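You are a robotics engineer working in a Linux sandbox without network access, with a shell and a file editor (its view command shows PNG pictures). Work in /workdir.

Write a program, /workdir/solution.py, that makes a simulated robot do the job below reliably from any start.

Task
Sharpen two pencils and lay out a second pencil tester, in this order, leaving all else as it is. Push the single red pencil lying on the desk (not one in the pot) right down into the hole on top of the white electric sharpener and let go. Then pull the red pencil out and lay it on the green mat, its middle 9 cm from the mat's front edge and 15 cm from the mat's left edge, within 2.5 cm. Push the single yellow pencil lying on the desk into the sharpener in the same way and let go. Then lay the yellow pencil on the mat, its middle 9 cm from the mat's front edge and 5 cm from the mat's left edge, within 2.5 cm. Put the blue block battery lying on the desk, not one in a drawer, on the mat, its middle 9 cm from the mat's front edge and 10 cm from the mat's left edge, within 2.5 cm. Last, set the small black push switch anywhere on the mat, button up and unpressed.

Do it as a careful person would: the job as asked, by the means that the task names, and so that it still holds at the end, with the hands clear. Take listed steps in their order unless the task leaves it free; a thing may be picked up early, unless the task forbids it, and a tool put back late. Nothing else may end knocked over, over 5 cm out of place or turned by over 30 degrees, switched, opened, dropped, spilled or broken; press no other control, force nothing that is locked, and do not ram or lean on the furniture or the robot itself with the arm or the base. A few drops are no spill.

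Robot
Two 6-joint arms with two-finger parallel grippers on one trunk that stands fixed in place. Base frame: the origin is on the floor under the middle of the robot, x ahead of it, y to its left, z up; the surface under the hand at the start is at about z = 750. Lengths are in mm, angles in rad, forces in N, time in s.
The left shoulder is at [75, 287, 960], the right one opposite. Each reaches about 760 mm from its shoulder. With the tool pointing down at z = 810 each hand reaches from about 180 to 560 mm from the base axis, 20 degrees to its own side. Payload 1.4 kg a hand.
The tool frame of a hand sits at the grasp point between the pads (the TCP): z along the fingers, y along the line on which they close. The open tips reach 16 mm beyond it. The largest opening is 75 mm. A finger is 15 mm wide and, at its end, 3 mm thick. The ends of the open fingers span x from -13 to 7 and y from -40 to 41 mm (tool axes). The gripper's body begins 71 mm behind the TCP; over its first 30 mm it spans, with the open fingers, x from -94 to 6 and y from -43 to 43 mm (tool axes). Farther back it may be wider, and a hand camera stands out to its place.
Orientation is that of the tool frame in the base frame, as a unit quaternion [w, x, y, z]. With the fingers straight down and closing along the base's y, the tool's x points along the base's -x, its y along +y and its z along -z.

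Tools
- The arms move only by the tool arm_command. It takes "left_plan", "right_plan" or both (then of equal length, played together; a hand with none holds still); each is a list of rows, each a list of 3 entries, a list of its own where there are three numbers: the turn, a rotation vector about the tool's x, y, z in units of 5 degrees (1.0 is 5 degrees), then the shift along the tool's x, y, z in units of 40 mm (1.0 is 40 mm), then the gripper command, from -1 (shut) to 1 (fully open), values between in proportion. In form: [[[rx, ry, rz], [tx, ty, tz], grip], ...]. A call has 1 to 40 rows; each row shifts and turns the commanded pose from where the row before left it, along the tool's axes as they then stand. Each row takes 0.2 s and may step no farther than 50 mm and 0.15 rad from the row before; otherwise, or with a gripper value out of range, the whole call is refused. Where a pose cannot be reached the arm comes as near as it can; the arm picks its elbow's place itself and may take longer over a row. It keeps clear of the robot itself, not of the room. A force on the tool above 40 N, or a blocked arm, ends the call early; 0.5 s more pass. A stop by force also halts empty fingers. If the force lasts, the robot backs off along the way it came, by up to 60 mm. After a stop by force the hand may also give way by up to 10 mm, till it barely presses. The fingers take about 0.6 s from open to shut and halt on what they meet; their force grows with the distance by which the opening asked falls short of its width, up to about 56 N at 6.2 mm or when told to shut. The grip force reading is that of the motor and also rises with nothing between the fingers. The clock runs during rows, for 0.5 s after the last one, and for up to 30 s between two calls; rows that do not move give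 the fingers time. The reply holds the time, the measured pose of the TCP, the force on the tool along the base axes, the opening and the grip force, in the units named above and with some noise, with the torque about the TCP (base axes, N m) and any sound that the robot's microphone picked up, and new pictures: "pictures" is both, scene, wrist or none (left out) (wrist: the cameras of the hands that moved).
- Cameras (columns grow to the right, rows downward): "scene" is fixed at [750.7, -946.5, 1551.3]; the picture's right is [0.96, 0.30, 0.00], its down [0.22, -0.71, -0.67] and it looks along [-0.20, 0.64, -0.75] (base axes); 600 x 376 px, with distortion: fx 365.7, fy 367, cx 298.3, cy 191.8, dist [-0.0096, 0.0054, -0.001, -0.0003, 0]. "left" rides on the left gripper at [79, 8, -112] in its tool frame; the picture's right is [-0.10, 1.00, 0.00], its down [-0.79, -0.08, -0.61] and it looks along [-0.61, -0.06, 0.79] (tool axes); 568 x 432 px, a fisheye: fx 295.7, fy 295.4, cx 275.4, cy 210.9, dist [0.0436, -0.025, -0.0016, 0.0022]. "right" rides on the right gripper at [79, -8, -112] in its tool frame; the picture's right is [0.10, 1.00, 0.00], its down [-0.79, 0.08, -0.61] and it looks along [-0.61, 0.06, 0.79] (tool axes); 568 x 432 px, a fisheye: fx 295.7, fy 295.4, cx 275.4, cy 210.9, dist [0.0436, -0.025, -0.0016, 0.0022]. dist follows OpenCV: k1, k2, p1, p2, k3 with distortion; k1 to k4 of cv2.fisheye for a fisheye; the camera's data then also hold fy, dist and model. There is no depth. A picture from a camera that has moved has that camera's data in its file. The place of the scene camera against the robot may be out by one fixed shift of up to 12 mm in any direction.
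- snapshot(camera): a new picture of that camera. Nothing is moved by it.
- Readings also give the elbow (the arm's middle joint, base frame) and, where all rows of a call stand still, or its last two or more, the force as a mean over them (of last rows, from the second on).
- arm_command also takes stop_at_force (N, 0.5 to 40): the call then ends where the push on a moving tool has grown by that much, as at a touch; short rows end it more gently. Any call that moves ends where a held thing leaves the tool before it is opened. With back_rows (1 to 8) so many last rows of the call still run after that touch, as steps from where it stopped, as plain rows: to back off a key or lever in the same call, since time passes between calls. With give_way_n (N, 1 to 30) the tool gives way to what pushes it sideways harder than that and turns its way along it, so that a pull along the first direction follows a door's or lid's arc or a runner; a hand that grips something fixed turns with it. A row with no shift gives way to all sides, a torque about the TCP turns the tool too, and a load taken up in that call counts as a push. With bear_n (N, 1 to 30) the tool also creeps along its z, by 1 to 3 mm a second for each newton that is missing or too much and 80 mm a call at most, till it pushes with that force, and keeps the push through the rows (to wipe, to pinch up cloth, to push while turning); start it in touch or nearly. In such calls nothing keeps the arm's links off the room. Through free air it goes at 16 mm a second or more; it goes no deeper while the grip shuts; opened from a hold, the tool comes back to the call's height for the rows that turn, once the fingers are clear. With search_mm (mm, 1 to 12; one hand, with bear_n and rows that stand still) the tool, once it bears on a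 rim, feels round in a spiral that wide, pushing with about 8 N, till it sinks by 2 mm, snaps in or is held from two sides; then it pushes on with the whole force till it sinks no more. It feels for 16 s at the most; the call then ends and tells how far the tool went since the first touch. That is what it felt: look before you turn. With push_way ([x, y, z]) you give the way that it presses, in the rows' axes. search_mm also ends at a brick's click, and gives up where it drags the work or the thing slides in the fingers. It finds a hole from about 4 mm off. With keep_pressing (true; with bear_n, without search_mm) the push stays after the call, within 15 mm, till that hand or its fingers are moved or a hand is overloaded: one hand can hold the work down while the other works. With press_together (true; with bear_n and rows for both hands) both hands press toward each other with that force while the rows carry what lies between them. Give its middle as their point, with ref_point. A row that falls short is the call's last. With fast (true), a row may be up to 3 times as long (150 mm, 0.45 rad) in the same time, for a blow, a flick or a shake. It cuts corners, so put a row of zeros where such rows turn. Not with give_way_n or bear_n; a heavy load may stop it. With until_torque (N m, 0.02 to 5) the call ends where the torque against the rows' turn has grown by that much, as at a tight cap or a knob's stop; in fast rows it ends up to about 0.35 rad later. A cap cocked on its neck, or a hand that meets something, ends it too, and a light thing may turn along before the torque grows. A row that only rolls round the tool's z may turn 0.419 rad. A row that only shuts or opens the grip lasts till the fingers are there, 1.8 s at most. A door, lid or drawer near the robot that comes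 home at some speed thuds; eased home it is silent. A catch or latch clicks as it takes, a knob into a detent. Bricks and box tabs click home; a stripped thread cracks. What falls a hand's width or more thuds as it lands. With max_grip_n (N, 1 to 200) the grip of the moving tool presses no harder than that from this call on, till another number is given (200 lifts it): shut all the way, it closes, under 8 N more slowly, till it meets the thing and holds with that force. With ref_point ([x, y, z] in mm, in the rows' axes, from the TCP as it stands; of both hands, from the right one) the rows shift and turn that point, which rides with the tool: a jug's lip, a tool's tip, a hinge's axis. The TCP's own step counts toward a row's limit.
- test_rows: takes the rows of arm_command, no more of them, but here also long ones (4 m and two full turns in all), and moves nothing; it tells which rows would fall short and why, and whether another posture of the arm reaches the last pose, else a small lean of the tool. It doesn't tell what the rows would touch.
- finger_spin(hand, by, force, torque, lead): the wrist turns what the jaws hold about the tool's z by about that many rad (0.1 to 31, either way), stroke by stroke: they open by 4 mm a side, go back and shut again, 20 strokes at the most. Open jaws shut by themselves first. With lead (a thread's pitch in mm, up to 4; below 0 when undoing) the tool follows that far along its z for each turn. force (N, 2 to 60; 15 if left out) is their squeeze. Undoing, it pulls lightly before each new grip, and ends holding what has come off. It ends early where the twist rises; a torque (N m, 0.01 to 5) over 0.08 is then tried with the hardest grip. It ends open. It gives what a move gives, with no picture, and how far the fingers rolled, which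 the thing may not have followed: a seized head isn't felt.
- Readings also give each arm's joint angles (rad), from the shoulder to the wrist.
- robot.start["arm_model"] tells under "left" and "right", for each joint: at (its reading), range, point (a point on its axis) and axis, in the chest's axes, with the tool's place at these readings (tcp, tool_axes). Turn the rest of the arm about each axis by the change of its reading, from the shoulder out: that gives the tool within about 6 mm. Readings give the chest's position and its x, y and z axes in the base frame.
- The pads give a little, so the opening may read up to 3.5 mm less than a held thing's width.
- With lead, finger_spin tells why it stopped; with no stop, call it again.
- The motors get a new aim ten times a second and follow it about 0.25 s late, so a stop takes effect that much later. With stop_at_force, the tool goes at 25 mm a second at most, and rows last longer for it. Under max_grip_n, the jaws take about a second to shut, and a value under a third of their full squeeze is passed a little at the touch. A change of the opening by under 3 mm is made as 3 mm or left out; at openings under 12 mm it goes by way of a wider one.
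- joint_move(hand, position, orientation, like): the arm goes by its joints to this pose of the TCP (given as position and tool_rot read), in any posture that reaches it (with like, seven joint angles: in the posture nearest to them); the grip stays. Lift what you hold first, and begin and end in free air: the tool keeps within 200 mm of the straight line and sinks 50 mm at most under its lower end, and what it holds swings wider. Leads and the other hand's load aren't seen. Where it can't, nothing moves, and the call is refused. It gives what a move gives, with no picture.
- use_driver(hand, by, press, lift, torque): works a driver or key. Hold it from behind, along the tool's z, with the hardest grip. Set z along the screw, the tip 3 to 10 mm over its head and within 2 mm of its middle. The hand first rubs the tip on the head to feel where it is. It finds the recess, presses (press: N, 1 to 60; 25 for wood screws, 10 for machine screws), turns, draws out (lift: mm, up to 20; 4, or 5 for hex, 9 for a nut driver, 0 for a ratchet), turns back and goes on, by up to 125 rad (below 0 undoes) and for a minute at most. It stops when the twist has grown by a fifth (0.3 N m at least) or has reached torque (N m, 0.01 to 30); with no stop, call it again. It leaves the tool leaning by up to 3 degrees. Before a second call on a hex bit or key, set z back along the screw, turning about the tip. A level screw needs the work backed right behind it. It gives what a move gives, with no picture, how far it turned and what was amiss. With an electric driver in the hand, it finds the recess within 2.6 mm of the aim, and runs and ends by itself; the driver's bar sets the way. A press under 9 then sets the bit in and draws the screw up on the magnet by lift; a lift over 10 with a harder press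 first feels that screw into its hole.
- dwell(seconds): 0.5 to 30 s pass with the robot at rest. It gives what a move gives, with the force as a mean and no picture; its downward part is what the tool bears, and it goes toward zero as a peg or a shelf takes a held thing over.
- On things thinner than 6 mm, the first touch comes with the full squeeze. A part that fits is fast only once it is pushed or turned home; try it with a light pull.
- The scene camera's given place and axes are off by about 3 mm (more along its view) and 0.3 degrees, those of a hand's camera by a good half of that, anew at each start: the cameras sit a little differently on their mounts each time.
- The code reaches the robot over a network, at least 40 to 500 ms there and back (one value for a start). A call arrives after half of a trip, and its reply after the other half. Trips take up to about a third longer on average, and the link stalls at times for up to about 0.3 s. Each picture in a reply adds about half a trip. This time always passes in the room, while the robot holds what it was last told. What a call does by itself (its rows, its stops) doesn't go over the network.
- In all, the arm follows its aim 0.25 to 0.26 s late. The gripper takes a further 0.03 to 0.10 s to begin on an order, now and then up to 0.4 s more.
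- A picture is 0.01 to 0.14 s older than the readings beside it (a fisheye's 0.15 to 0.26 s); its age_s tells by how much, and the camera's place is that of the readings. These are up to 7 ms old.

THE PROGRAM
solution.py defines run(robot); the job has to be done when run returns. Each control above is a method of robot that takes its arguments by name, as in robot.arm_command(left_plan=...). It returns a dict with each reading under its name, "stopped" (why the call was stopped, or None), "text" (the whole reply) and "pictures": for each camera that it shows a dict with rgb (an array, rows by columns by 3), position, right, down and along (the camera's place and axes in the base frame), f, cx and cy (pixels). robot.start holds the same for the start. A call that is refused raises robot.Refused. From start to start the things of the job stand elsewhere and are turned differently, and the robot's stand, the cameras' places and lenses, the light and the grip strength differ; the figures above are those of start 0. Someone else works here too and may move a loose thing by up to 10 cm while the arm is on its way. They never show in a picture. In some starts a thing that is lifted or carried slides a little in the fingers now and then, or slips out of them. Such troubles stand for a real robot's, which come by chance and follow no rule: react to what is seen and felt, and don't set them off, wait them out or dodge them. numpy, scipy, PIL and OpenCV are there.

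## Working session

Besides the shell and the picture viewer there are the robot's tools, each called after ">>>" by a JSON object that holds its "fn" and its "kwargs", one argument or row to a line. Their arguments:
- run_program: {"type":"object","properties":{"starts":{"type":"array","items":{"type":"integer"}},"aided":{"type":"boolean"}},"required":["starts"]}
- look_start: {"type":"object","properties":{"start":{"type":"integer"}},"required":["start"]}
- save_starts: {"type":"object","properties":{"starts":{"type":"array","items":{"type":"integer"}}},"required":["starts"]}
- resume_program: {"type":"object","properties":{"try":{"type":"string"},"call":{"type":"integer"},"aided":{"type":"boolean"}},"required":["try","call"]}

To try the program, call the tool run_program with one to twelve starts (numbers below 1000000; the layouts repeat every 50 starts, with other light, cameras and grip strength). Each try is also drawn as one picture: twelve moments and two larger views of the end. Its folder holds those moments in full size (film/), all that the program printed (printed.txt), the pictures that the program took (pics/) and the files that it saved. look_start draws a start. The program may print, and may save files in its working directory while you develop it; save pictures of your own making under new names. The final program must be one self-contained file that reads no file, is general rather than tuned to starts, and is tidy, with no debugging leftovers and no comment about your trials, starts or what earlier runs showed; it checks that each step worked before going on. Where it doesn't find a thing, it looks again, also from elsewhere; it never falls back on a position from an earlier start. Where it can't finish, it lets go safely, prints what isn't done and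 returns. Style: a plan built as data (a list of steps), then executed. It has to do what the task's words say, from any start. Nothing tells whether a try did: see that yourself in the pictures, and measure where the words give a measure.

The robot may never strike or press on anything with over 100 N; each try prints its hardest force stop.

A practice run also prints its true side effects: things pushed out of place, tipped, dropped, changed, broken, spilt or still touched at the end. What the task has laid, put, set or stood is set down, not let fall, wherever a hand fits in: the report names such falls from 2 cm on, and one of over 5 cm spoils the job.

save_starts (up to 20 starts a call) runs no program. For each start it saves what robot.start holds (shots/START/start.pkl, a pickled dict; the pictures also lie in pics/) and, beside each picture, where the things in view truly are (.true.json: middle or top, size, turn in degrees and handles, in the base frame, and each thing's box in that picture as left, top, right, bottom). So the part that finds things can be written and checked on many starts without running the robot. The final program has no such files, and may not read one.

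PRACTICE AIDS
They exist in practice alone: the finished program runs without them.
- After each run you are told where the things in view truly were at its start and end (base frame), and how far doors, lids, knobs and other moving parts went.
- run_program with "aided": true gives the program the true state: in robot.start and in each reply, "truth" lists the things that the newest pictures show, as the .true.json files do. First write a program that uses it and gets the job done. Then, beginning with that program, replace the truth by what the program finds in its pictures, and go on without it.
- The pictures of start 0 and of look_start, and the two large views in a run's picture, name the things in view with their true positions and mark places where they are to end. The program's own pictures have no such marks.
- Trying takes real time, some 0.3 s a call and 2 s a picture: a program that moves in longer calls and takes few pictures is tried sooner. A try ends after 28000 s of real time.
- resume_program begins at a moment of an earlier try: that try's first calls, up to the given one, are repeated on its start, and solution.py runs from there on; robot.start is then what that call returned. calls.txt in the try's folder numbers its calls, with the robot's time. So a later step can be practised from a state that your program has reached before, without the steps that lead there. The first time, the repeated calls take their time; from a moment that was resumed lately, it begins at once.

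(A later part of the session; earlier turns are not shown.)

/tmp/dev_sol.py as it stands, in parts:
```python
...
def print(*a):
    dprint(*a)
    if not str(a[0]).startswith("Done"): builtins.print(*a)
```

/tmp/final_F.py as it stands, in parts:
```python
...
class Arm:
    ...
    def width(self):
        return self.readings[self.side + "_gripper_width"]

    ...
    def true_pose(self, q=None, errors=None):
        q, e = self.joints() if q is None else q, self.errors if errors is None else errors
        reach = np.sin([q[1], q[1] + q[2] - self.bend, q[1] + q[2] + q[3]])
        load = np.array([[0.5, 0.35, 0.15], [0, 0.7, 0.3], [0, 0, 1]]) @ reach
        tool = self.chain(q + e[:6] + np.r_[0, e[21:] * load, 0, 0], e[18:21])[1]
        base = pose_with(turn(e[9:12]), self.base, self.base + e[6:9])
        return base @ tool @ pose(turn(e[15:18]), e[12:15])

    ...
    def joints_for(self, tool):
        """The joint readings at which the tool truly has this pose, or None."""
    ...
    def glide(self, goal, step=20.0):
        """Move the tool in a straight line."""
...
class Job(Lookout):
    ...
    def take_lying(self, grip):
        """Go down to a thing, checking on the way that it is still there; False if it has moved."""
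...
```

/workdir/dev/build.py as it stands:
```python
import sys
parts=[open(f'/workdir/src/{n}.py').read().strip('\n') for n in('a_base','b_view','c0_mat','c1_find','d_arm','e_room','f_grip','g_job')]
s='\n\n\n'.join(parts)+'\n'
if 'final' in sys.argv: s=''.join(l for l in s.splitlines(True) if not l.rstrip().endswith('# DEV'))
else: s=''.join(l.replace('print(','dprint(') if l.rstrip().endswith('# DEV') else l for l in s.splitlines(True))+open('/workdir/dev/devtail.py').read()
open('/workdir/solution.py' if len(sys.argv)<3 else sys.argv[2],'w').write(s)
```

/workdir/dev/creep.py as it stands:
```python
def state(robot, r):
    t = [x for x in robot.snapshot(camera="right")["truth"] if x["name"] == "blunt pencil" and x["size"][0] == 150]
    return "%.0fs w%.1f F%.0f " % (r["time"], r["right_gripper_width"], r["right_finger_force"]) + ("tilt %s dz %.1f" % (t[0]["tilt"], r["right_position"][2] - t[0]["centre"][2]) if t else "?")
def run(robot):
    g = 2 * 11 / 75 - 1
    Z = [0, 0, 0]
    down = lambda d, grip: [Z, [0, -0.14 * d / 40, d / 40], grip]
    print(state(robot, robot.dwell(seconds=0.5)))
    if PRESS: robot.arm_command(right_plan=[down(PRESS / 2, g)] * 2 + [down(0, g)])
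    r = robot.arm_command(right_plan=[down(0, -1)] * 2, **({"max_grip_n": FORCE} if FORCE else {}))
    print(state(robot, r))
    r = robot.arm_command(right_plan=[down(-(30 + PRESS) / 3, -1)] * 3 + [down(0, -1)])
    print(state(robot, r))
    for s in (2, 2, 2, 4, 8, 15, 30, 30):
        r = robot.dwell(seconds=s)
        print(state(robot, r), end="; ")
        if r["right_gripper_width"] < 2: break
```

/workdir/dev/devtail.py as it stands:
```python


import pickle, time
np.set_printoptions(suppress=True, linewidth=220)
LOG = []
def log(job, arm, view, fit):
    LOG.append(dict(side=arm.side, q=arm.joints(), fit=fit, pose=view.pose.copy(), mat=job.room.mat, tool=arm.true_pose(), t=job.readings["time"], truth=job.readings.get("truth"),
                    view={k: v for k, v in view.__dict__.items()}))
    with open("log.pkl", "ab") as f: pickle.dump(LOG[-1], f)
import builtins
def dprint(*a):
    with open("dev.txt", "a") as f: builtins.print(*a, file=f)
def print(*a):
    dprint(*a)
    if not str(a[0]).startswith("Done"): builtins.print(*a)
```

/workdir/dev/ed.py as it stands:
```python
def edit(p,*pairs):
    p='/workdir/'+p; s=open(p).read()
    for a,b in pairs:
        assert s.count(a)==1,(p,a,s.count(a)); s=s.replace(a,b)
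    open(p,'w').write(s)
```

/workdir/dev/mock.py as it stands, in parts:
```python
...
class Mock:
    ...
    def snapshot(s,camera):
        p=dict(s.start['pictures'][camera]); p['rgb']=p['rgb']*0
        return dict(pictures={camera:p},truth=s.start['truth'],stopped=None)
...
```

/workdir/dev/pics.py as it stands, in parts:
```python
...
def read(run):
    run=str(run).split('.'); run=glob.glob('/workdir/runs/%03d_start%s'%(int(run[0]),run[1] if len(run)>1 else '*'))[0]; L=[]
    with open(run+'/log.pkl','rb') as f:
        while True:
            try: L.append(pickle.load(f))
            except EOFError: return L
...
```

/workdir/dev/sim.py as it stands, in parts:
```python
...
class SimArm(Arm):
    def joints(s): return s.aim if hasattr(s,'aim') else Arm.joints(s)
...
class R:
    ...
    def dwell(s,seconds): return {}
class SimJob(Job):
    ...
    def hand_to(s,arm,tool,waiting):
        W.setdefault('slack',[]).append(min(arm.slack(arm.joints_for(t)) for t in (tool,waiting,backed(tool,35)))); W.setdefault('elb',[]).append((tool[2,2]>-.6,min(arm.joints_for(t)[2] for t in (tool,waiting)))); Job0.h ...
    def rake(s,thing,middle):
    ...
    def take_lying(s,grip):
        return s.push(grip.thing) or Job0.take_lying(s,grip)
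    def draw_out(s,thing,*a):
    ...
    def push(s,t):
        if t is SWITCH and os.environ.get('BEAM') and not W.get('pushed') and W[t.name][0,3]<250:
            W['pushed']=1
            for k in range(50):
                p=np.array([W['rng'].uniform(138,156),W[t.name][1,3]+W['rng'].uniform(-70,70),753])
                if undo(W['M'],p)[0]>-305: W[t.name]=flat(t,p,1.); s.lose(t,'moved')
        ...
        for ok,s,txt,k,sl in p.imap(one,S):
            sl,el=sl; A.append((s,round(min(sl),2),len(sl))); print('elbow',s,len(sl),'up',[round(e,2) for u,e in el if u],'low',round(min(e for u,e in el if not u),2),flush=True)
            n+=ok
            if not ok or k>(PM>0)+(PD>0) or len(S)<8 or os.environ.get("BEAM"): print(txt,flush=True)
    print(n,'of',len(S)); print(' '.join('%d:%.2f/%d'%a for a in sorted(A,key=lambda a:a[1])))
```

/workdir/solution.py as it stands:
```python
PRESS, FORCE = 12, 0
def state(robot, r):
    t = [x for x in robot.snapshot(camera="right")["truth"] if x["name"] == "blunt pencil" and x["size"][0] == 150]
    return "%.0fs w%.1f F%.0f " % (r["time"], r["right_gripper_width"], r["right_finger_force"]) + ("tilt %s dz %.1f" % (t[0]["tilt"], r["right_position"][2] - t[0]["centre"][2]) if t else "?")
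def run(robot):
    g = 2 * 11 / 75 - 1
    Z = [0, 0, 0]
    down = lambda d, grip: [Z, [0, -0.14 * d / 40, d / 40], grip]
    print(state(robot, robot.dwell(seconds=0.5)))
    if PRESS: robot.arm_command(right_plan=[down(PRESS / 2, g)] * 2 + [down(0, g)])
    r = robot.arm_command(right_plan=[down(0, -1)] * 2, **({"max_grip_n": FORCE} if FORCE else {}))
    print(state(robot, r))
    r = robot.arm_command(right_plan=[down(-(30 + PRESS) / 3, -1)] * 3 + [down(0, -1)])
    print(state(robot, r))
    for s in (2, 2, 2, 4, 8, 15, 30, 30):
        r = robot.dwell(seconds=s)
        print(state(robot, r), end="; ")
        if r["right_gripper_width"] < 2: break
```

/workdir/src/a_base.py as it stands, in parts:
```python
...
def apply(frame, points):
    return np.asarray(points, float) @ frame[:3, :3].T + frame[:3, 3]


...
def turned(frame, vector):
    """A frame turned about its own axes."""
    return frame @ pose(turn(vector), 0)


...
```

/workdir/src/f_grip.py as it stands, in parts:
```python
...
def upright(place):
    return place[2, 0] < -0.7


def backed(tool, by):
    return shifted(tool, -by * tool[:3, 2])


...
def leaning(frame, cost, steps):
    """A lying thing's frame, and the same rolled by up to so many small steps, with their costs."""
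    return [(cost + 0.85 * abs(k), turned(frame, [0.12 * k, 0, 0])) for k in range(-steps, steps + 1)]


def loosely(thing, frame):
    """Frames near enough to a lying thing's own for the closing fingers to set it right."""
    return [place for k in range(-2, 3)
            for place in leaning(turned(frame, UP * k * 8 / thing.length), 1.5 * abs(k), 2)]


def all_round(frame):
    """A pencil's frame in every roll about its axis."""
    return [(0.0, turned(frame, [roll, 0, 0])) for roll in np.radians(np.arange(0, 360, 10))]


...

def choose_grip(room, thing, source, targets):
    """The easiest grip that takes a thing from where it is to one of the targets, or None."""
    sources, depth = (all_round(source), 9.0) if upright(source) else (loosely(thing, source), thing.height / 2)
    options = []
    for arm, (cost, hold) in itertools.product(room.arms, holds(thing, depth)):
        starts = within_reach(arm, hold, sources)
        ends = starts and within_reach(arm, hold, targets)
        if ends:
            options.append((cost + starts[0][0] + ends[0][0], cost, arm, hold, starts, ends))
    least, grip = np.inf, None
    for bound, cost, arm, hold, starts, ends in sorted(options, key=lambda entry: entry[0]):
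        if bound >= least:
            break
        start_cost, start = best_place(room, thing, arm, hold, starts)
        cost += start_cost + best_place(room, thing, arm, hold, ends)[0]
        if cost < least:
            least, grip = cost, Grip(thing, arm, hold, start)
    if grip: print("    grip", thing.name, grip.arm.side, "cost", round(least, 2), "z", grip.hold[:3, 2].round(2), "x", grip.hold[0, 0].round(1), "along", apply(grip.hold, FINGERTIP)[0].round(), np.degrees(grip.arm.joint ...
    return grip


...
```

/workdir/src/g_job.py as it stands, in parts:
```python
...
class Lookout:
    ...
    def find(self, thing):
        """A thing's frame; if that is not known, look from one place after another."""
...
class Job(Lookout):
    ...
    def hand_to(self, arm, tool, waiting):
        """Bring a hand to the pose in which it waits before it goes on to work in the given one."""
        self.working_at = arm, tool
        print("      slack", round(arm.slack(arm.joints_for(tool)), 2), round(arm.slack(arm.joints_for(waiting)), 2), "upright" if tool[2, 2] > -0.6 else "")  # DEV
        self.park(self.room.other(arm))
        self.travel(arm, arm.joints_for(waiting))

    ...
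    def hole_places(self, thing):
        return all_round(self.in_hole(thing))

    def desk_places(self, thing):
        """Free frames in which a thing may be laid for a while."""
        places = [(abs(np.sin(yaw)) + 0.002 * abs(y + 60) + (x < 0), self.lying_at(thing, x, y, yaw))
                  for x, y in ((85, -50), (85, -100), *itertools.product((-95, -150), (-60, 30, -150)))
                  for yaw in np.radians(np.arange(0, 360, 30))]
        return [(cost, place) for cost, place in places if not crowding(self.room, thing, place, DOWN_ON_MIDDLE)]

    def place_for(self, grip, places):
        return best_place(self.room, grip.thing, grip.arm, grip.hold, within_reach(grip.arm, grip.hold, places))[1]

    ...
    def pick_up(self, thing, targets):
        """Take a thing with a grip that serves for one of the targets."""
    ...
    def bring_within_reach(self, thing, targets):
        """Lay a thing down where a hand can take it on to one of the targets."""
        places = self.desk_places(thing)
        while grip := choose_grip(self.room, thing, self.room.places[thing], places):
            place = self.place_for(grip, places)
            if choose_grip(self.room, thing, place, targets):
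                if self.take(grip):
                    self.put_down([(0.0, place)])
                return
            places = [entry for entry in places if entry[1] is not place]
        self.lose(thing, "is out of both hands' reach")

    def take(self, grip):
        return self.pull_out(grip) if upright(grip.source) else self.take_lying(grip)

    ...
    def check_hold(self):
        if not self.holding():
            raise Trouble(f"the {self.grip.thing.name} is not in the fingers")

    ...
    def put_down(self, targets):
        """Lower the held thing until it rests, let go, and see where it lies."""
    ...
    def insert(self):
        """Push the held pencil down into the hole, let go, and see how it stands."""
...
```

>>> {"fn": "resume_program", "kwargs": {
  "try": "062_start14023",
  "call": 86,
  "aided": true
}}

```text
start 14023: the program ran to its end; ended at 295 s after 22 calls; force stops 0; side effects: blunt pencil is still touched; picture: runs/071_start14023/film.png
truly, at the start (base frame, mm): blunt pencil middle [382.0, -80.0, 753.0], turned 0.0 degrees; sharpener hole top [540.0, 120.0, 810.0], turned -90.0 degrees; craft mat middle [716.0, -350.0, 751.0], turned -90.0 degrees; blunt pencil middle [392.0, 18.0, 753.0], turned 180.0 degrees; block battery middle [424.0, -150.0, 759.0], turned -90.0 degrees; push switch middle [302.0, -217.0, 753.0], turned -64.0 degrees; electric pencil sharpener middle [540.0, 120.0, 798.0], turned -90.0 degrees; shavings drawer middle [525.0, 120.0, 764.0], slid to 0.0 (shut 0.0, open 48.0); beech block middle [453.0, 261.0, 754.0], turned -103.0 degrees; acrylic bar middle [487.0, 244.0, 752.0], turned -88.0 degrees; steel bar middle [521.0, 268.0, 752.0], turned -96.0 degrees; copper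 strip middle [555.0, 250.0, 751.0], turned -81.0 degrees; glued pencil middle [677.0, -268.0, 762.0], turned 9.0 degrees; glued pencil middle [681.0, -302.0, 762.0], turned 9.0 degrees; release card middle [551.0, -530.0, 753.0], turned -87.0 degrees; wire middle [686.0, -280.0, 772.0]
truly, at the end (base frame, mm): blunt pencil middle [584.0, -198.0, 756.0], turned 158.0 degrees; sharpener hole top [540.0, 120.0, 810.0], turned -90.0 degrees; craft mat middle [716.0, -350.0, 751.0], turned -90.0 degrees; blunt pencil middle [389.0, 19.0, 779.0], turned 180.0 degrees; block battery middle [424.0, -150.0, 759.0], turned -90.0 degrees; push switch middle [302.0, -217.0, 753.0], turned -64.0 degrees; shavings drawer middle [525.0, 120.0, 764.0], slid to 0.0 (shut 0.0, open 48.0); electric pencil sharpener middle [540.0, 120.0, 798.0], turned -90.0 degrees; acrylic bar middle [487.0, 244.0, 752.0], turned -88.0 degrees; beech block middle [453.0, 261.0, 754.0], turned -103.0 degrees; steel bar middle [521.0, 268.0, 752.0], turned -96.0 degrees; copper strip middle [555.0, 250.0, 751.0], turned -81.0 degrees; finished pencil tester middle [322.0, 500.0, 762.0], turned -90.0 degrees; sharpener cord middle [708.0, 127.0, 763.0]; block battery middle [750.0, 35.0, 774.0], turned -105.0 degrees; water beaker middle [490.0, 475.0, 796.0], turned -90.0 degrees
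truly, parts that move: shavings drawer slides from 0 (shut) to 48 (open) mm: 0 at the start, 0 to 0 on the way, 0 at the end
187s w10.8 F0 tilt 0 dz 18.3
189s w5.9 F56 tilt 20 dz 18.0
191s w5.9 F56 tilt 21 dz 18.2
194s w5.9 F57 tilt 21 dz 18.5; 197s w5.9 F56 tilt 21 dz 18.6; 201s w5.9 F56 tilt 21 dz 17.9; 206s w5.9 F56 tilt 21 dz 18.3; 215s w5.9 F56 tilt 21 dz 18.0; 232s w5.9 F56 tilt 22 dz 18.1; 263s w5.9 F56 tilt 22 dz 18.4; 294s w5.9 F56 tilt 22 dz 17.8;
```

```bash
cd /workdir && (echo "PRESS, FORCE = 0, 18"; cat dev/creep.py) > solution.py
```

```text
(no output)
```

>>> {"fn": "resume_program", "kwargs": {
  "try": "062_start14023",
  "call": 86,
  "aided": true
}}

```text
start 14023: the program ran to its end; ended at 198 s after 10 calls; force stops 0; side effects: none; picture: runs/072_start14023/film.png
truly, at the start (base frame, mm): blunt pencil middle [382.0, -80.0, 753.0], turned 0.0 degrees; sharpener hole top [540.0, 120.0, 810.0], turned -90.0 degrees; craft mat middle [716.0, -350.0, 751.0], turned -90.0 degrees; blunt pencil middle [392.0, 18.0, 753.0], turned 180.0 degrees; block battery middle [424.0, -150.0, 759.0], turned -90.0 degrees; push switch middle [302.0, -217.0, 753.0], turned -64.0 degrees; electric pencil sharpener middle [540.0, 120.0, 798.0], turned -90.0 degrees; shavings drawer middle [525.0, 120.0, 764.0], slid to 0.0 (shut 0.0, open 48.0); beech block middle [453.0, 261.0, 754.0], turned -103.0 degrees; acrylic bar middle [487.0, 244.0, 752.0], turned -88.0 degrees; steel bar middle [521.0, 268.0, 752.0], turned -96.0 degrees; copper strip middle [555.0, 250.0, 751.0], turned -81.0 degrees; glued pencil middle [677.0, -268.0, 762.0], turned 9.0 degrees; glued pencil middle [681.0, -302.0, 762.0], turned 9.0 degrees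; release card middle [551.0, -530.0, 753.0], turned -87.0 degrees; wire middle [686.0, -280.0, 772.0]
truly, at the end (base frame, mm): blunt pencil middle [584.0, -198.0, 756.0], turned 158.0 degrees; sharpener hole top [540.0, 120.0, 810.0], turned -90.0 degrees; craft mat middle [716.0, -350.0, 751.0], turned -90.0 degrees; blunt pencil middle [388.0, 11.0, 753.0], turned 174.0 degrees; block battery middle [424.0, -150.0, 759.0], turned -90.0 degrees; push switch middle [302.0, -217.0, 753.0], turned -64.0 degrees; shavings drawer middle [525.0, 120.0, 764.0], slid to 0.0 (shut 0.0, open 48.0); electric pencil sharpener middle [540.0, 120.0, 798.0], turned -90.0 degrees; acrylic bar middle [487.0, 244.0, 752.0], turned -88.0 degrees; beech block middle [453.0, 261.0, 754.0], turned -103.0 degrees; copper strip middle [555.0, 250.0, 751.0], turned -81.0 degrees; steel bar middle [521.0, 268.0, 752.0], turned -96.0 degrees; finished pencil tester middle [322.0, 500.0, 762.0], turned -90.0 degrees; sharpener cord middle [708.0, 127.0, 763.0]; block battery middle [750.0, 35.0, 774.0], turned -105.0 degrees; water beaker middle [490.0, 475.0, 796.0], turned -90.0 degrees
truly, parts that move: shavings drawer slides from 0 (shut) to 48 (open) mm: 0 at the start, 0 to 0 on the way, 0 at the end
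187s w10.8 F0 tilt 0 dz 18.3
189s w6.5 F45 tilt 5 dz 17.3
191s w6.5 F44 tilt 6 dz 17.7
194s w6.5 F45 tilt 6 dz 18.0; 197s w0.0 F0 tilt 120 dz 39.4;
```

```bash
cd /workdir && (echo "PRESS, FORCE = 12, 0"; cat dev/creep.py) > solution.py
```

```text
(no output)
```

>>> {"fn": "resume_program", "kwargs": {
  "try": "062_start14023",
  "call": 86,
  "aided": true
}}

```text
start 14023: the program ran to its end; ended at 265 s after 21 calls; force stops 0; side effects: none; picture: runs/073_start14023/film.png
truly, at the start (base frame, mm): blunt pencil middle [382.0, -80.0, 753.0], turned 0.0 degrees; sharpener hole top [540.0, 120.0, 810.0], turned -90.0 degrees; craft mat middle [716.0, -350.0, 751.0], turned -90.0 degrees; blunt pencil middle [392.0, 18.0, 753.0], turned 180.0 degrees; block battery middle [424.0, -150.0, 759.0], turned -90.0 degrees; push switch middle [302.0, -217.0, 753.0], turned -64.0 degrees; electric pencil sharpener middle [540.0, 120.0, 798.0], turned -90.0 degrees; shavings drawer middle [525.0, 120.0, 764.0], slid to 0.0 (shut 0.0, open 48.0); beech block middle [453.0, 261.0, 754.0], turned -103.0 degrees; acrylic bar middle [487.0, 244.0, 752.0], turned -88.0 degrees; steel bar middle [521.0, 268.0, 752.0], turned -96.0 degrees; copper strip middle [555.0, 250.0, 751.0], turned -81.0 degrees; glued pencil middle [677.0, -268.0, 762.0], turned 9.0 degrees; glued pencil middle [681.0, -302.0, 762.0], turned 9.0 degrees; release card middle [551.0, -530.0, 753.0], turned -87.0 degrees; wire middle [686.0, -280.0, 772.0]
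truly, at the end (base frame, mm): blunt pencil middle [584.0, -198.0, 756.0], turned 158.0 degrees; sharpener hole top [540.0, 120.0, 810.0], turned -90.0 degrees; craft mat middle [716.0, -350.0, 751.0], turned -90.0 degrees; blunt pencil middle [387.0, 3.0, 753.0], turned 179.0 degrees; block battery middle [424.0, -150.0, 759.0], turned -90.0 degrees; push switch middle [302.0, -217.0, 753.0], turned -64.0 degrees; shavings drawer middle [525.0, 120.0, 764.0], slid to 0.0 (shut 0.0, open 48.0); electric pencil sharpener middle [540.0, 120.0, 798.0], turned -90.0 degrees; acrylic bar middle [487.0, 244.0, 752.0], turned -88.0 degrees; beech block middle [453.0, 261.0, 754.0], turned -103.0 degrees; copper strip middle [555.0, 250.0, 751.0], turned -81.0 degrees; steel bar middle [521.0, 268.0, 752.0], turned -96.0 degrees; finished pencil tester middle [322.0, 500.0, 762.0], turned -90.0 degrees; sharpener cord middle [708.0, 127.0, 763.0]; block battery middle [750.0, 35.0, 774.0], turned -105.0 degrees; water beaker middle [490.0, 475.0, 796.0], turned -90.0 degrees
truly, parts that move: shavings drawer slides from 0 (shut) to 48 (open) mm: 0 at the start, 0 to 0 on the way, 0 at the end
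187s w10.8 F0 tilt 0 dz 18.3
190s w6.5 F56 tilt 1 dz 17.4
192s w6.5 F56 tilt 2 dz 18.1
195s w6.5 F56 tilt 2 dz 17.4; 199s w6.5 F57 tilt 2 dz 17.7; 202s w6.5 F56 tilt 2 dz 18.0; 207s w6.5 F56 tilt 2 dz 17.5; 217s w6.5 F56 tilt 3 dz 18.1; 233s w6.5 F56 tilt 3 dz 17.0; 264s w0.0 F44 tilt 120 dz 43.7;
```

```bash
cd /workdir && cp /tmp/final_F.py solution.py && python3 - <<'E'
import glob,re,collections
C=collections.Counter(); L=[]
for f in sorted(glob.glob('runs/0[3-6]*/dev.txt')):
    g=None; P=[]
    for l in open(f):
        w=l.split()
        if not w: continue
        if w[0]=='grip': g=w; P=[]
        elif w[0]=='press': P.append(w[1])
        elif w[0]=='shut' and g and 'pencil' in g:
            kind='upright' if not P else 'lean' if P.count('3')>1 else 'square'
            C[kind,w[1]]+=1
            if kind=='lean': L.append((f[5:-8],w[1]))
            g=None
for k in sorted(C): print(k,C[k])
print(L)
E
python3 - <<'E'
s=open('/workdir/dev/sim.py').read()
if 'LEAN' not in s:
    s=s.replace("        return s.push(grip.thing) or Job0.take_lying(s,grip)","        if grip.thing.pencil and abs((grip.source@grip.hold)[2,1])>.05: W['ev'].append('LEAN %s %s %.2f'%(grip.thing.name[:3],grip.arm.side,(grip.source@grip.hold)[2,1]))\n        return s.push(grip.thing) or Job0.take_lying(s,grip)")
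    s=s.replace("if not ok or k>","if not ok or 'LEAN' in txt or k>")
    s=s.replace("; print('elbow',s,len(sl),'up',[round(e,2) for u,e in el if u],'low',round(min(e for u,e in el if not u),2),flush=True)","")
    open('/workdir/dev/sim.py','w').write(s)
E
cd /workdir; (timeout 575 python3 dev/sim.py 1 0 0 $(seq 0 24) > /tmp/simA.txt 2>&1 &) ; timeout 560 python3 dev/sim.py 1 0 0 $(seq 25 49) > /tmp/simB.txt 2>&1; sleep 5; cat /tmp/simA.txt /tmp/simB.txt
```

```text
('lean', '5.8') 1
('lean', '5.9') 1
('lean', '6.4') 2
('lean', '6.5') 5
('square', '6.4') 5
('square', '6.5') 15
('square', '6.6') 10
('square', '6.7') 11
('upright', '5.8') 1
('upright', '5.9') 8
('upright', '6.0') 2
('upright', '6.1') 2
('upright', '6.4') 2
('upright', '6.5') 5
('upright', '6.6') 3
('upright', '6.7') 7
('upright', '6.8') 7
('upright', '6.9') 1
[('033_start16', '5.8'), ('033_start28', '6.4'), ('033_start39', '6.5'), ('035_start5016', '6.5'), ('049_start5440', '5.9'), ('050_start5016', '6.5'), ('052_start7838', '6.4'), ('057_start9717', '6.5'), ('065_start14023', '6.5')]
ok 2 looks 43 61s ['LEAN yel right 0.12'] | 
ok 6 looks 40 50s ['LEAN yel right 0.12'] | 
ok 14 looks 44 52s ['LEAN yel right 0.12'] | 
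ok 15 looks 41 44s ['LEAN yel right 0.12'] | 
ok 17 looks 43 51s ['LEAN yel right 0.12'] | 
ok 33 looks 40 53s ['LEAN red left -0.12'] | 
ok 38 looks 43 61s ['LEAN yel right 0.12'] | 
ok 39 looks 43 51s ['LEAN yel right 0.12'] | 
ok 45 looks 41 42s ['LEAN yel right 0.12'] | 
```

```bash
cd /workdir && python3 - <<'E'
import sys; sys.path.insert(0,'dev')
from ed import edit
edit('src/f_grip.py',
('''    """Frames near enough to a lying thing's own for the closing fingers to set it right."""
    return [place for k in range(-2, 3)
            for place in leaning(turned(frame, UP * k * 8 / thing.length), 1.5 * abs(k), 2)]
''','''    """Frames near enough to a lying thing's own for the closing fingers to set it right.

    The fingers meet a six-sided pencil at two edges; if they lean, it slowly rolls and snaps out of them.
    """
    return [place for k in range(-2, 3)
            for place in leaning(turned(frame, UP * k * 8 / thing.length), 1.5 * abs(k), 0 if thing.pencil else 2)]
'''))
E
cat > dev/holdtail.py <<'E'

def state(job, arm, thing):
    r = job.robot.snapshot(camera=arm.side)
    t = [x for x in r["truth"] if x["name"] == "blunt pencil" and x["size"][0] == (150 if thing is YELLOW else 138)]
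    return "%.1f/%s" % (arm.width(), t[0]["tilt"] if t else "?")

def hold_test(job, thing):
    place = job.find(thing)
    job.pick_up(thing, job.hole_places(thing))
    arm = job.grip.arm
    arm.glide(backed(arm.true_pose(), -50))
    out = [state(job, arm, thing)]
    for s in (10, 20, 30, 30, 30, 30):
        job.readings.update(job.robot.dwell(seconds=s)); out.append(state(job, arm, thing))
        if arm.width() < 2: break
    builtins.print(thing.name, arm.side, arm.true_pose()[:3, 2].round(2), "lean", np.degrees(arm.true_pose()[2, 1]).round(1), *out)
    job.check_hold()
    job.put_down([(0.0, job.grip.source)])

PLAN = [PLAN[0]] + [("hold", hold_test, t) for t in (RED, YELLOW) * 2]
E
python3 dev/build.py && cat dev/holdtail.py >> solution.py
```

```text
(no output)
```

>>> {"fn": "run_program", "kwargs": {
  "starts": [14023,13133,13212],
  "aided": true
}}

```text
start 14023: the program ran to its end; ended at 866 s after 170 calls; force stops 0; side effects: none; picture: runs/074_start14023/film.png
truly, at the start (base frame, mm): blunt pencil middle [382.0, -80.0, 753.0], turned 0.0 degrees; sharpener hole top [540.0, 120.0, 810.0], turned -90.0 degrees; craft mat middle [716.0, -350.0, 751.0], turned -90.0 degrees; blunt pencil middle [392.0, 18.0, 753.0], turned 180.0 degrees; block battery middle [424.0, -150.0, 759.0], turned -90.0 degrees; push switch middle [302.0, -217.0, 753.0], turned -64.0 degrees; electric pencil sharpener middle [540.0, 120.0, 798.0], turned -90.0 degrees; shavings drawer middle [525.0, 120.0, 764.0], slid to 0.0 (shut 0.0, open 48.0); beech block middle [453.0, 261.0, 754.0], turned -103.0 degrees; acrylic bar middle [487.0, 244.0, 752.0], turned -88.0 degrees; steel bar middle [521.0, 268.0, 752.0], turned -96.0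 degrees; copper strip middle [555.0, 250.0, 751.0], turned -81.0 degrees; glued pencil middle [677.0, -268.0, 762.0], turned 9.0 degrees; glued pencil middle [681.0, -302.0, 762.0], turned 9.0 degrees; release card middle [551.0, -530.0, 753.0], turned -87.0 degrees; wire middle [686.0, -280.0, 772.0]
truly, at the end (base frame, mm): blunt pencil middle [379.0, -87.0, 753.0], turned -1.0 degrees; sharpener hole top [540.0, 120.0, 810.0], turned -90.0 degrees; craft mat middle [716.0, -350.0, 751.0], turned -90.0 degrees; blunt pencil middle [393.0, 18.0, 753.0], turned -180.0 degrees; block battery middle [424.0, -150.0, 759.0], turned -90.0 degrees; push switch middle [302.0, -217.0, 753.0], turned -64.0 degrees; push switch button middle [302.0, -217.0, 759.0], slid to -0.0 (shut 0.0, open 2.0); finished pencil tester middle [322.0, 500.0, 762.0], turned -90.0 degrees; beech block middle [453.0, 261.0, 754.0], turned -103.0 degrees; glass test dish middle [495.0, 370.0, 765.0], turned -90.0 degrees; water beaker middle [490.0, 475.0, 796.0], turned -90.0 degrees; acrylic bar middle [487.0, 244.0, 752.0], turned -88.0 degrees; steel bar middle [521.0, 268.0, 752.0], turned -96.0 degrees; roll of clear tape middle [470.0, 565.0, 759.0], turned -90.0 degrees; copper strip middle [555.0, 250.0, 751.0], turned -81.0 degrees; electric pencil sharpener middle [540.0, 120.0, 798.0], turned -90.0 degrees
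truly, parts that move: shavings drawer slides from 0 (shut) to 48 (open) mm: 0 at the start, 0 to 0 on the way, 0 at the end; push switch button slides from 0 (shut) to 2 (open) mm: -0 at the start, -0 to -0 on the way, -0 at the end; tester button slides from 0 (shut) to 2 (open) mm: -0 at the start, -0 to -0 on the way, -0 at the end
red pencil left [ 0.39 -0.   -0.92] lean 0.3 6.5/2 6.5/1 6.5/2 6.5/2 6.5/2 6.5/3 6.5/3
yellow pencil right [-0.01 -0.01 -1.  ] lean -0.4 5.9/32 5.9/32 5.9/31 5.9/30 5.9/30 5.9/30 5.9/30
red pencil left [ 0.4  -0.   -0.92] lean -0.1 6.5/0 6.5/0 6.5/0 6.5/0 6.5/0 6.5/0 6.5/0
yellow pencil right [-0.01 -0.01 -1.  ] lean -0.4 6.5/58 6.5/58 6.5/58 6.5/58 6.5/57 6.5/57 6.5/57

start 13133: the program ran to its end; ended at 840 s after 174 calls; force stops 0; side effects: none; picture: runs/074_start13133/film.png
truly, at the start (base frame, mm): blunt pencil middle [340.0, -181.0, 753.0], turned 0.0 degrees; sharpener hole top [490.0, 120.0, 810.0], turned -90.0 degrees; craft mat middle [666.0, -350.0, 751.0], turned -90.0 degrees; blunt pencil middle [344.0, -41.0, 753.0], turned 180.0 degrees; block battery middle [374.0, -150.0, 759.0], turned -90.0 degrees; push switch middle [230.0, -16.0, 753.0], turned -65.0 degrees; push switch button middle [230.0, -16.0, 759.0], slid to -0.0 (shut 0.0, open 2.0); electric pencil sharpener middle [490.0, 120.0, 798.0], turned -90.0 degrees; shavings drawer middle [475.0, 120.0, 764.0], slid to 0.0 (shut 0.0, open 48.0); beech block middle [403.0, 261.0, 754.0], turned -103.0 degrees; acrylic bar middle [437.0, 244.0, 752.0], turned -88.0 degrees; steel bar middle [471.0, 268.0, 752.0], turned -96.0 degrees; copper strip middle [505.0, 250.0, 751.0], turned -81.0 degrees; glued pencil middle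 [627.0, -268.0, 762.0], turned 9.0 degrees; glued pencil middle [631.0, -302.0, 762.0], turned 9.0 degrees; wire middle [636.0, -280.0, 772.0]
truly, at the end (base frame, mm): blunt pencil middle [338.0, -182.0, 753.0], turned -2.0 degrees; sharpener hole top [490.0, 120.0, 810.0], turned -90.0 degrees; craft mat middle [666.0, -350.0, 751.0], turned -90.0 degrees; blunt pencil middle [341.0, -39.0, 753.0], turned -180.0 degrees; block battery middle [374.0, -150.0, 759.0], turned -90.0 degrees; push switch middle [230.0, -16.0, 753.0], turned -65.0 degrees; finished pencil tester middle [272.0, 500.0, 762.0], turned -90.0 degrees; beech block middle [403.0, 261.0, 754.0], turned -103.0 degrees; glass test dish middle [445.0, 370.0, 765.0], turned -90.0 degrees; water beaker middle [440.0, 475.0, 796.0], turned -90.0 degrees; acrylic bar middle [437.0, 244.0, 752.0], turned -88.0 degrees; steel bar middle [471.0, 268.0, 752.0], turned -96.0 degrees; copper strip middle [505.0, 250.0, 751.0], turned -81.0 degrees; roll of clear tape middle [420.0, 565.0, 759.0], turned -90.0 degrees; electric pencil sharpener middle [490.0, 120.0, 798.0], turned -90.0 degrees; shavings drawer middle [475.0, 120.0, 764.0], slid to 0.0 (shut 0.0, open 48.0)
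truly, parts that move: push switch button slides from 0 (shut) to 2 (open) mm: -0 at the start, -0 to -0 on the way, -0 at the end; shavings drawer slides from 0 (shut) to 48 (open) mm: 0 at the start, 0 to 0 on the way, 0 at the end; tester button slides from 0 (shut) to 2 (open) mm: -0 at the start, -0 to -0 on the way, -0 at the end
red pencil left [ 0.13  0.02 -0.99] lean -0.8 5.8/28 5.8/29 5.8/29 5.8/30 5.8/30 5.8/30 5.8/31
yellow pencil right [-0.02 -0.01 -1.  ] lean -0.5 6.7/0 6.7/0 6.7/0 6.7/1 6.7/1 6.7/1 6.7/1
red pencil left [ 0.13  0.01 -0.99] lean -0.9 6.7/60 6.7/60 6.7/60 6.7/60 6.7/60 6.7/59 6.7/59
yellow pencil right [-0.01 -0.01 -1.  ] lean -0.4 6.7/0 6.7/1 6.7/1 6.7/1 6.7/1 6.7/1 6.7/1

start 13212: the program ran to its end; ended at 830 s after 168 calls; force stops 0; side effects: none; picture: runs/074_start13212/film.png
truly, at the start (base frame, mm): blunt pencil middle [328.0, -99.0, 753.0], turned 0.0 degrees; sharpener hole top [490.0, 120.0, 810.0], turned -90.0 degrees; craft mat middle [666.0, -350.0, 751.0], turned -90.0 degrees; blunt pencil middle [355.0, -29.0, 753.0], turned 180.0 degrees; block battery middle [374.0, -150.0, 759.0], turned -90.0 degrees; push switch middle [348.0, -231.0, 753.0], turned -145.0 degrees; electric pencil sharpener middle [490.0, 120.0, 798.0], turned -90.0 degrees; shavings drawer middle [475.0, 120.0, 764.0], slid to 0.0 (shut 0.0, open 48.0); beech block middle [403.0, 261.0, 754.0], turned -103.0 degrees; acrylic bar middle [437.0, 244.0, 752.0], turned -88.0 degrees; glued pencil middle [627.0, -268.0, 762.0], turned 9.0 degrees; steel bar middle [471.0, 268.0, 752.0], turned -96.0 degrees; glued pencil middle [631.0, -302.0, 762.0], turned 9.0 degrees; copper strip middle [505.0, 250.0, 751.0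], turned -81.0 degrees; taped battery middle [644.0, -282.0, 762.0], turned -81.0 degrees; release card middle [501.0, -530.0, 753.0], turned -87.0 degrees
truly, at the end (base frame, mm): blunt pencil middle [324.0, -103.0, 753.0], turned -1.0 degrees; sharpener hole top [490.0, 120.0, 810.0], turned -90.0 degrees; craft mat middle [666.0, -350.0, 751.0], turned -90.0 degrees; blunt pencil middle [358.0, -29.0, 753.0], turned 180.0 degrees; block battery middle [374.0, -150.0, 759.0], turned -90.0 degrees; push switch middle [348.0, -231.0, 753.0], turned -145.0 degrees; push switch button middle [348.0, -231.0, 759.0], slid to -0.0 (shut 0.0, open 2.0); finished pencil tester middle [272.0, 500.0, 762.0], turned -90.0 degrees; beech block middle [403.0, 261.0, 754.0], turned -103.0 degrees; glass test dish middle [445.0, 370.0, 765.0], turned -90.0 degrees; water beaker middle [440.0, 475.0, 796.0], turned -90.0 degrees; acrylic bar middle [437.0, 244.0, 752.0], turned -88.0 degrees; steel bar middle [471.0, 268.0, 752.0], turned -96.0 degrees; copper strip middle [505.0, 250.0, 751.0], turned -81.0 degrees; roll of clear tape middle [420.0, 565.0, 759.0], turned -90.0 degrees; electric pencil sharpener middle [490.0, 120.0, 798.0], turned -90.0 degrees
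truly, parts that move: shavings drawer slides from 0 (shut) to 48 (open) mm: 0 at the start, 0 to 0 on the way, 0 at the end; push switch button slides from 0 (shut) to 2 (open) mm: -0 at the start, -0 to -0 on the way, -0 at the end; lamp button slides from 0 (shut) to 3 (open) mm: -0 at the start, -0 to -0 on the way, -0 at the end; tester button slides from 0 (shut) to 2 (open) mm: -0 at the start, -0 to -0 on the way, -0 at the end
red pencil left [ 0.26  0.02 -0.96] lean 1.2 6.4/1 6.4/1 6.4/1 6.4/1 6.4/1 6.4/1 6.4/1
yellow pencil right [-0.02 -0.01 -1.  ] lean -0.4 6.7/1 6.7/1 6.7/1 6.7/1 6.7/1 6.7/2 6.7/2
red pencil left [ 0.27  0.02 -0.96] lean 1.2 6.4/1 6.4/1 6.4/1 6.4/1 6.4/2 6.4/2 6.4/2
yellow pencil right [-0.02 -0.01 -1.  ] lean -0.6 6.7/1 6.7/1 6.7/1 6.7/2 6.7/2 6.7/2 6.7/2
```

```bash
cd /workdir; cp /tmp/final_F.py solution.py; (python3 dev/sim.py 1 0 0 > /tmp/simA.txt 2>&1; python3 dev/sim.py 2 1 0 > /tmp/simB.txt 2>&1; python3 dev/sim.py 3 1 1 > /tmp/simC.txt 2>&1;  BEAM=1 python3 dev/sim.py 4 0 0 > /tmp/simD.txt 2>&1); cut -c1-330 /tmp/sim[ABCD].txt
```

```text
Still running in the background as job /tmp/bash_jobs.1000/31e7d9c90131 (pid 14292).
```

```bash
cut -c1-330 /tmp/sim[AB].txt
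```

```text
ok 33 looks 40 13s [] | 2x left arm has no free way
50 of 50
21:0.10/12 30:0.10/12 31:0.10/12 1:0.11/12 5:0.11/12 13:0.11/12 16:0.11/13 32:0.11/12 33:0.12/14 12:0.13/12 46:0.13/12 2:0.14/12 4:0.14/14 28:0.14/12 37:0.14/12 8:0.15/12 26:0.15/12 38:0.15/12 40:0.15/13 9:0.16/12 23:0.16/14 7:0.17/13 11:0.17/12 17:0.18/14 39:0.18/14 24:0.20/12 36:0.20/12 43:0.20/14 45:0.20/12 19:0.21/12 49:0.21
ok 16 looks 53 22s ['move yel [301.  41.]'] | 3x right hand gets no view of the sharpener; 1x red pencil has to be taken anew
50 of 50
11:0.09/13 2:0.10/13 17:0.10/13 9:0.11/13 30:0.11/13 33:0.11/13 37:0.11/12 39:0.11/13 26:0.12/12 32:0.12/13 46:0.12/12 1:0.13/12 7:0.13/14 8:0.13/13 12:0.13/15 13:0.13/13 21:0.13/13 36:0.13/12 38:0.13/12 16:0.14/19 28:0.14/13 31:0.14/13 35:0.14/14 47:0.14/13 29:0.16/13 15:0.17/12 27:0.19/13 45:0.19/12 48:0.19/13 19:0.20/13 41:0.
```

```bash
cd /workdir; cut -c1-300 /tmp/sim[CD].txt
```

```text
FAIL 19 looks 34 14s ['move red [343.  -1.]', 'drop red [108. 178.]'] | 1x red pencil is not in the fingers; 14x red pencil is out of both hands' reach; 1x Not done: lay the red pencil on the mat; push the yellow pencil into t
FAIL 34 looks 41 83s ['move blo [377. -16.]', 'drop yel [103. 148.]'] | 1x yellow pencil is not over the hole; 14x yellow pencil is out of both hands' reach; 1x Not done: push the yellow pencil into the sharpener; lay the yellow pe
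FAIL 37 looks 32 17s ['move red [374. -34.]', 'drop red [111. 138.]'] | 1x red pencil is not over the hole; 14x red pencil is out of both hands' reach; 1x Not done: push the red pencil into the sharpener; lay the red pencil o
FAIL 41 looks 36 36s ['drop red [ 50. 232.]'] | 2x red pencil is not in the fingers; 13x red pencil is out of both hands' reach; 1x Not done: lay the red pencil on the mat; push the yellow pencil into t
46 of 50
21:0.09/15 23:0.09/14 38:0.10/13 1:0.11/13 8:0.11/14 16:0.11/14 39:0.11/13 45:0.11/15 2:0.12/15 17:0.12/13 44:0.12/15 12:0.13/15 24:0.13/13 26:0.13/13 33:0.13/13 36:0.13/14 6:0.14/13 25:0.14/14 28:0.14/13 31:0.14/15 43:0.14/14 4:0.15/14 30:0.16/13 49:0.16/15 7:0.17/15 9:0.17/13 27:0.18/15 46:0.18/13
ok 0 looks 41 13s [] | 
ok 1 looks 60 34s ['beam [139.   0.]', 'rake left -35'] | 1x push switch moved; 1x yellow pencil has to be taken anew
ok 2 looks 43 14s [] | 
ok 3 looks 63 28s ['beam [ 143. -221.]', 'rake right -35'] | 1x push switch moved; 1x yellow pencil has to be taken anew
ok 4 looks 45 15s [] | 
ok 5 looks 65 30s ['beam [ 142. -169.]', 'rake right -35'] | 1x push switch moved; 1x yellow pencil has to be taken anew
ok 6 looks 40 11s [] | 
ok 7 looks 46 12s ['beam [ 211. -222.]'] | 
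ok 8 looks 40 9s [] | 
ok 9 looks 59 35s ['beam [146. 120.]', 'rake left -36'] | 1x push switch moved
ok 10 looks 41 10s [] | 
ok 11 looks 48 10s [] | 
ok 12 looks 40 9s [] | 
ok 13 looks 40 10s [] | 
FAIL 14 looks 47 24s ['beam [211.  35.]', 'beam [145. -22.]'] | 1x push switch moved; 1x CRASH                        ~~~^^^^^^^^^^^^^^^^^^^^^^^^^^^^^^^^^^^^^^^^^^^^^^ /   File "/workdir/dev/sim.py", line 75, in <genexpr> /     W.setdefault('slack',[]).append(min(arm.slack(arm.joints_for(t)) for t i
ok 15 looks 40 10s [] | 
ok 16 looks 59 25s ['beam [ 195. -137.]', 'beam [ 143. -114.]', 'rake left -51'] | 1x push switch moved
ok 17 looks 43 13s [] | 
ok 18 looks 41 10s [] | 
ok 19 looks 43 9s [] | 
ok 20 looks 56 23s ['beam [142.   8.]', 'rake left -35'] | 1x push switch moved; 1x yellow pencil has to be taken anew
ok 21 looks 45 10s [] | 
ok 22 looks 40 10s [] | 
ok 23 looks 45 12s [] | 
ok 24 looks 43 11s [] | 
ok 25 looks 59 26s ['beam [202. -56.]', 'beam [151. -20.]', 'rake left -35'] | 1x push switch moved
ok 26 looks 40 10s [] | 
ok 27 looks 55 22s ['beam [ 155. -160.]', 'rake left -50', 'beam [ 187. -191.]'] | 1x push switch moved
ok 28 looks 41 12s [] | 
ok 29 looks 41 9s [] | 
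ok 30 looks 41 10s [] | 
ok 31 looks 41 10s [] | 
ok 32 looks 40 11s [] | 
ok 33 looks 60 29s ['beam [153.  40.]', 'rake right -35'] | 1x push switch moved; 1x yellow pencil has to be taken anew
ok 34 looks 40 10s [] | 
ok 35 looks 50 15s ['beam [ 202. -118.]'] | 
ok 36 looks 44 10s [] | 
ok 37 looks 49 17s [] | 
ok 38 looks 63 35s ['beam [153. -22.]', 'rake right -35'] | 1x push switch moved; 1x yellow pencil has to be taken anew
ok 39 looks 47 15s [] | 
ok 40 looks 63 27s ['beam [ 206. -204.]', 'beam [ 139. -250.]', 'rake right -35'] | 1x push switch moved; 1x yellow pencil has to be taken anew
ok 41 looks 44 12s [] | 
ok 42 looks 40 10s [] | 
ok 43 looks 40 9s [] | 
ok 44 looks 40 11s [] | 
ok 45 looks 64 30s ['beam [ 149. -220.]', 'rake right -35'] | 1x push switch moved; 1x yellow pencil has to be taken anew
ok 46 looks 43 13s [] | 
ok 47 looks 40 10s [] | 
ok 48 looks 41 10s [] | 
ok 49 looks 40 10s [] | 
49 of 50
14:-1.00/14 3:0.10/21 8:0.10/12 21:0.10/12 45:0.10/21 5:0.11/21 28:0.11/12 30:0.11/12 33:0.11/21 36:0.11/12 38:0.11/21 39:0.11/14 9:0.12/19 17:0.12/12 43:0.12/12 49:0.12/12 16:0.13/19 40:0.13/21 48:0.13/12 1:0.14/19 31:0.14/12 46:0.14/12 7:0.15/13 11:0.16/12 13:0.16/12 23:0.16/14 2:0.17/12 6:0.18/12
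```

```bash
cd /workdir; python3 - <<'E'
import sys; sys.path.insert(0,'dev')
from ed import edit
edit('src/f_grip.py',
('''def loosely(thing, frame):
    """Frames near enough to a lying thing's own for the closing fingers to set it right.

    The fingers meet a six-sided pencil at two edges; if they lean, it slowly rolls and snaps out of them.
    """
    return [place for k in range(-2, 3)
            for place in leaning(turned(frame, UP * k * 8 / thing.length), 1.5 * abs(k), 0 if thing.pencil else 2)]
''','''def loosely(thing, frame, lean):
    """Frames near enough to a lying thing's own for the closing fingers to set it right."""
    return [place for k in range(-2, 3)
            for place in leaning(turned(frame, UP * k * 8 / thing.length), 1.5 * abs(k), lean)]
'''),
('''def choose_grip(room, thing, source, targets):
    """The easiest grip that takes a thing from where it is to one of the targets, or None."""
    sources, depth = (all_round(source), 9.0) if upright(source) else (loosely(thing, source), thing.height / 2)
''','''def choose_grip(room, thing, source, targets, last_resort=False):
    """The easiest grip that takes a thing from where it is to one of the targets, or None.

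    The fingers meet a lying, six-sided pencil at two edges. If they lean, it can slowly roll and snap out of them.
    """
    lean = 0 if thing.pencil and not last_resort else 2
    sources, depth = (all_round(source), 9.0) if upright(source) else (loosely(thing, source, lean), thing.height / 2)
'''))
edit('src/g_job.py',
('''        places = self.desk_places(thing)
        while grip := choose_grip(self.room, thing, self.room.places[thing], places):
            place = self.place_for(grip, places)
            if choose_grip(self.room, thing, place, targets):
                if self.take(grip):
                    self.put_down([(0.0, place)])
                return
            places = [entry for entry in places if entry[1] is not place]
''','''        for last_resort in (False, True):
            places = self.desk_places(thing)
            while grip := choose_grip(self.room, thing, self.room.places[thing], places, last_resort):
                place = self.place_for(grip, places)
                if choose_grip(self.room, thing, place, targets):
                    if self.take(grip):
                        self.put_down([(0.0, place)])
                    return
                places = [entry for entry in places if entry[1] is not place]
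'''))
s=open('dev/sim.py').read()
s=s.replace("W.setdefault('elb',[]).append((tool[2,2]>-.6,min(arm.joints_for(t)[2] for t in (tool,waiting)))); ","")
s=s.replace("Job0.hand_to(s,arm,tool,waiting)","os.environ.get('V') and sys.stderr.write('hand_to %s %s z %s q %s from %s load %s\\n'%(arm.side,tool[:3,3].round(),tool[:3,2].round(2).tolist(),np.degrees(arm.joints_for(waiting)).round(),np.degrees(arm.joints()).round(),s.grip and apply(s.grip.hold,FINGERTIP)[0].round())); Job0.hand_to(s,arm,tool,waiting)")
open('dev/sim.py','w').write(s)
E
V=1 python3 dev/sim.py 1 0 0 33 2>&1 | cut -c1-220; python3 dev/sim.py 3 1 1 19 34 37 41 | cut -c1-260; BEAM=1 python3 dev/sim.py 4 0 0 14 | cut -c1-300
```

```text
hand_to left [ 312. -183.  766.] z [0.14, 0.01, -0.99] q [  72.   67.   35.   78.  100. -110.] from [-10.  -7. 105.  83.  90. -10.] load None
hand_to left [ 312. -183.  766.] z [0.14, 0.01, -0.99] q [  72.   67.   35.   78.  100. -110.] from [-10.  -7. 105.  83.  90. -10.] load None
hand_to left [ 326. -182.  765.] z [0.28, 0.02, -0.96] q [  74.   64.   44.   70.  108. -108.] from [-10.  -7. 105.  83.  90. -10.] load None
hand_to left [481. 128. 893.] z [0.74, -0.62, -0.28] q [ 15.   5. 131. -26.  68. -11.] from [  74.   64.   44.   70.  108. -108.] load -10.0
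hand_to right [490. 113. 890.] z [-0.0, 1.0, 0.0] q [ 24.  53.  99. -64.  23.  -0.] from [ 37.  22. 120. -21.  90. 104.] load None
hand_to right [ 541. -206.  770.] z [0.09, 0.22, -0.97] q [ 0. 56. 55. 61. 75. 25.] from [ 27.  45.  94. -51.  27.  -0.] load -11.0
hand_to right [351. -41. 766.] z [-0.14, 0.0, -0.99] q [33. 45. 75. 63. 83. 34.] from [ 0. 56. 55. 61. 75. 25.] load None
hand_to right [488. 108. 892.] z [0.17, 0.98, -0.14] q [ 30.  36.  99. -35.  40.  -9.] from [33. 45. 75. 63. 83. 34.] load -4.0
hand_to left [490. 125. 911.] z [0.0, -0.85, -0.53] q [-1. 45. 79. 62. 35. 81.] from [ 11.  -0. 144. -17.  84.  92.] load None
hand_to left [505. -99. 770.] z [0.53, -0.1, -0.84] q [ 48.  54.  61.  39. 111.  40.] from [ 3. 39. 76. 64. 35. 89.] load -17.0
hand_to right [ 372. -150.  766.] z [0.14, 0.0, -0.99] q [ 22.  22. 112.  36.  91.  24.] from [-10.  -7. 105.  83.  90. -10.] load None
hand_to right [ 529. -150.  770.] z [0.14, 0.0, -0.99] q [15. 55. 55. 60. 90. 17.] from [ 22.  22. 112.  36.  91.  24.] load 1.0
hand_to right [233. -20. 765.] z [-0.27, 0.32, -0.91] q [ 44.  18. 120.  36.  63. -67.] from [-3. 46. 67. 60. 74. 27.] load None
hand_to right [ 476. -230.  770.] z [0.41, -0.0, -0.91] q [  8.  21. 116.  17.  92.   9.] from [ 44.  18. 120.  36.  63. -67.] load -2.0
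ok 33 looks 40 11s [] | 2x left arm has no free way
1 of 1
33:0.12/14
ok 19 looks 53 24s ['move red [343.  -1.]', 'drop red [108. 178.]', 'LEAN red left -0.24'] | 1x red pencil is not in the fingers
ok 34 looks 54 28s ['move blo [377. -16.]', 'drop yel [103. 148.]', 'LEAN yel left -0.24'] | 1x yellow pencil is not over the hole
FAIL 37 looks 32 66s ['move red [374. -34.]', 'drop red [111. 138.]'] | 1x red pencil is not over the hole; 14x red pencil is out of both hands' reach; 1x Not done: push the red pencil into the sharpener; lay the red pencil o
ok 41 looks 57 21s ['drop red [ 50. 232.]', 'LEAN red left -0.24', 'move blo [ 378. -107.]'] | 2x red pencil is not in the fingers
3 of 4
34:0.18/17 41:0.21/17 19:0.22/16 37:0.39/3
ok 14 looks 70 35s ['beam [211.  35.]', 'beam [145. -22.]', 'left@1320', 'left@1320', 'left@1320', 'beam [145. -22.]', 'rake left -51'] | 1x push switch moved; 3x Trouble: a pose is out of reach
1 of 1
14:-1.00/26
```

```bash
cd /workdir && python3 dev/build.py final && cp solution.py /tmp/final_G.py && awk 'length>120' solution.py; grep -c DEV solution.py; diff /tmp/final_F.py solution.py | grep -c '^[<>]'; python3 -c "import solution"
```

```text
0
42
```

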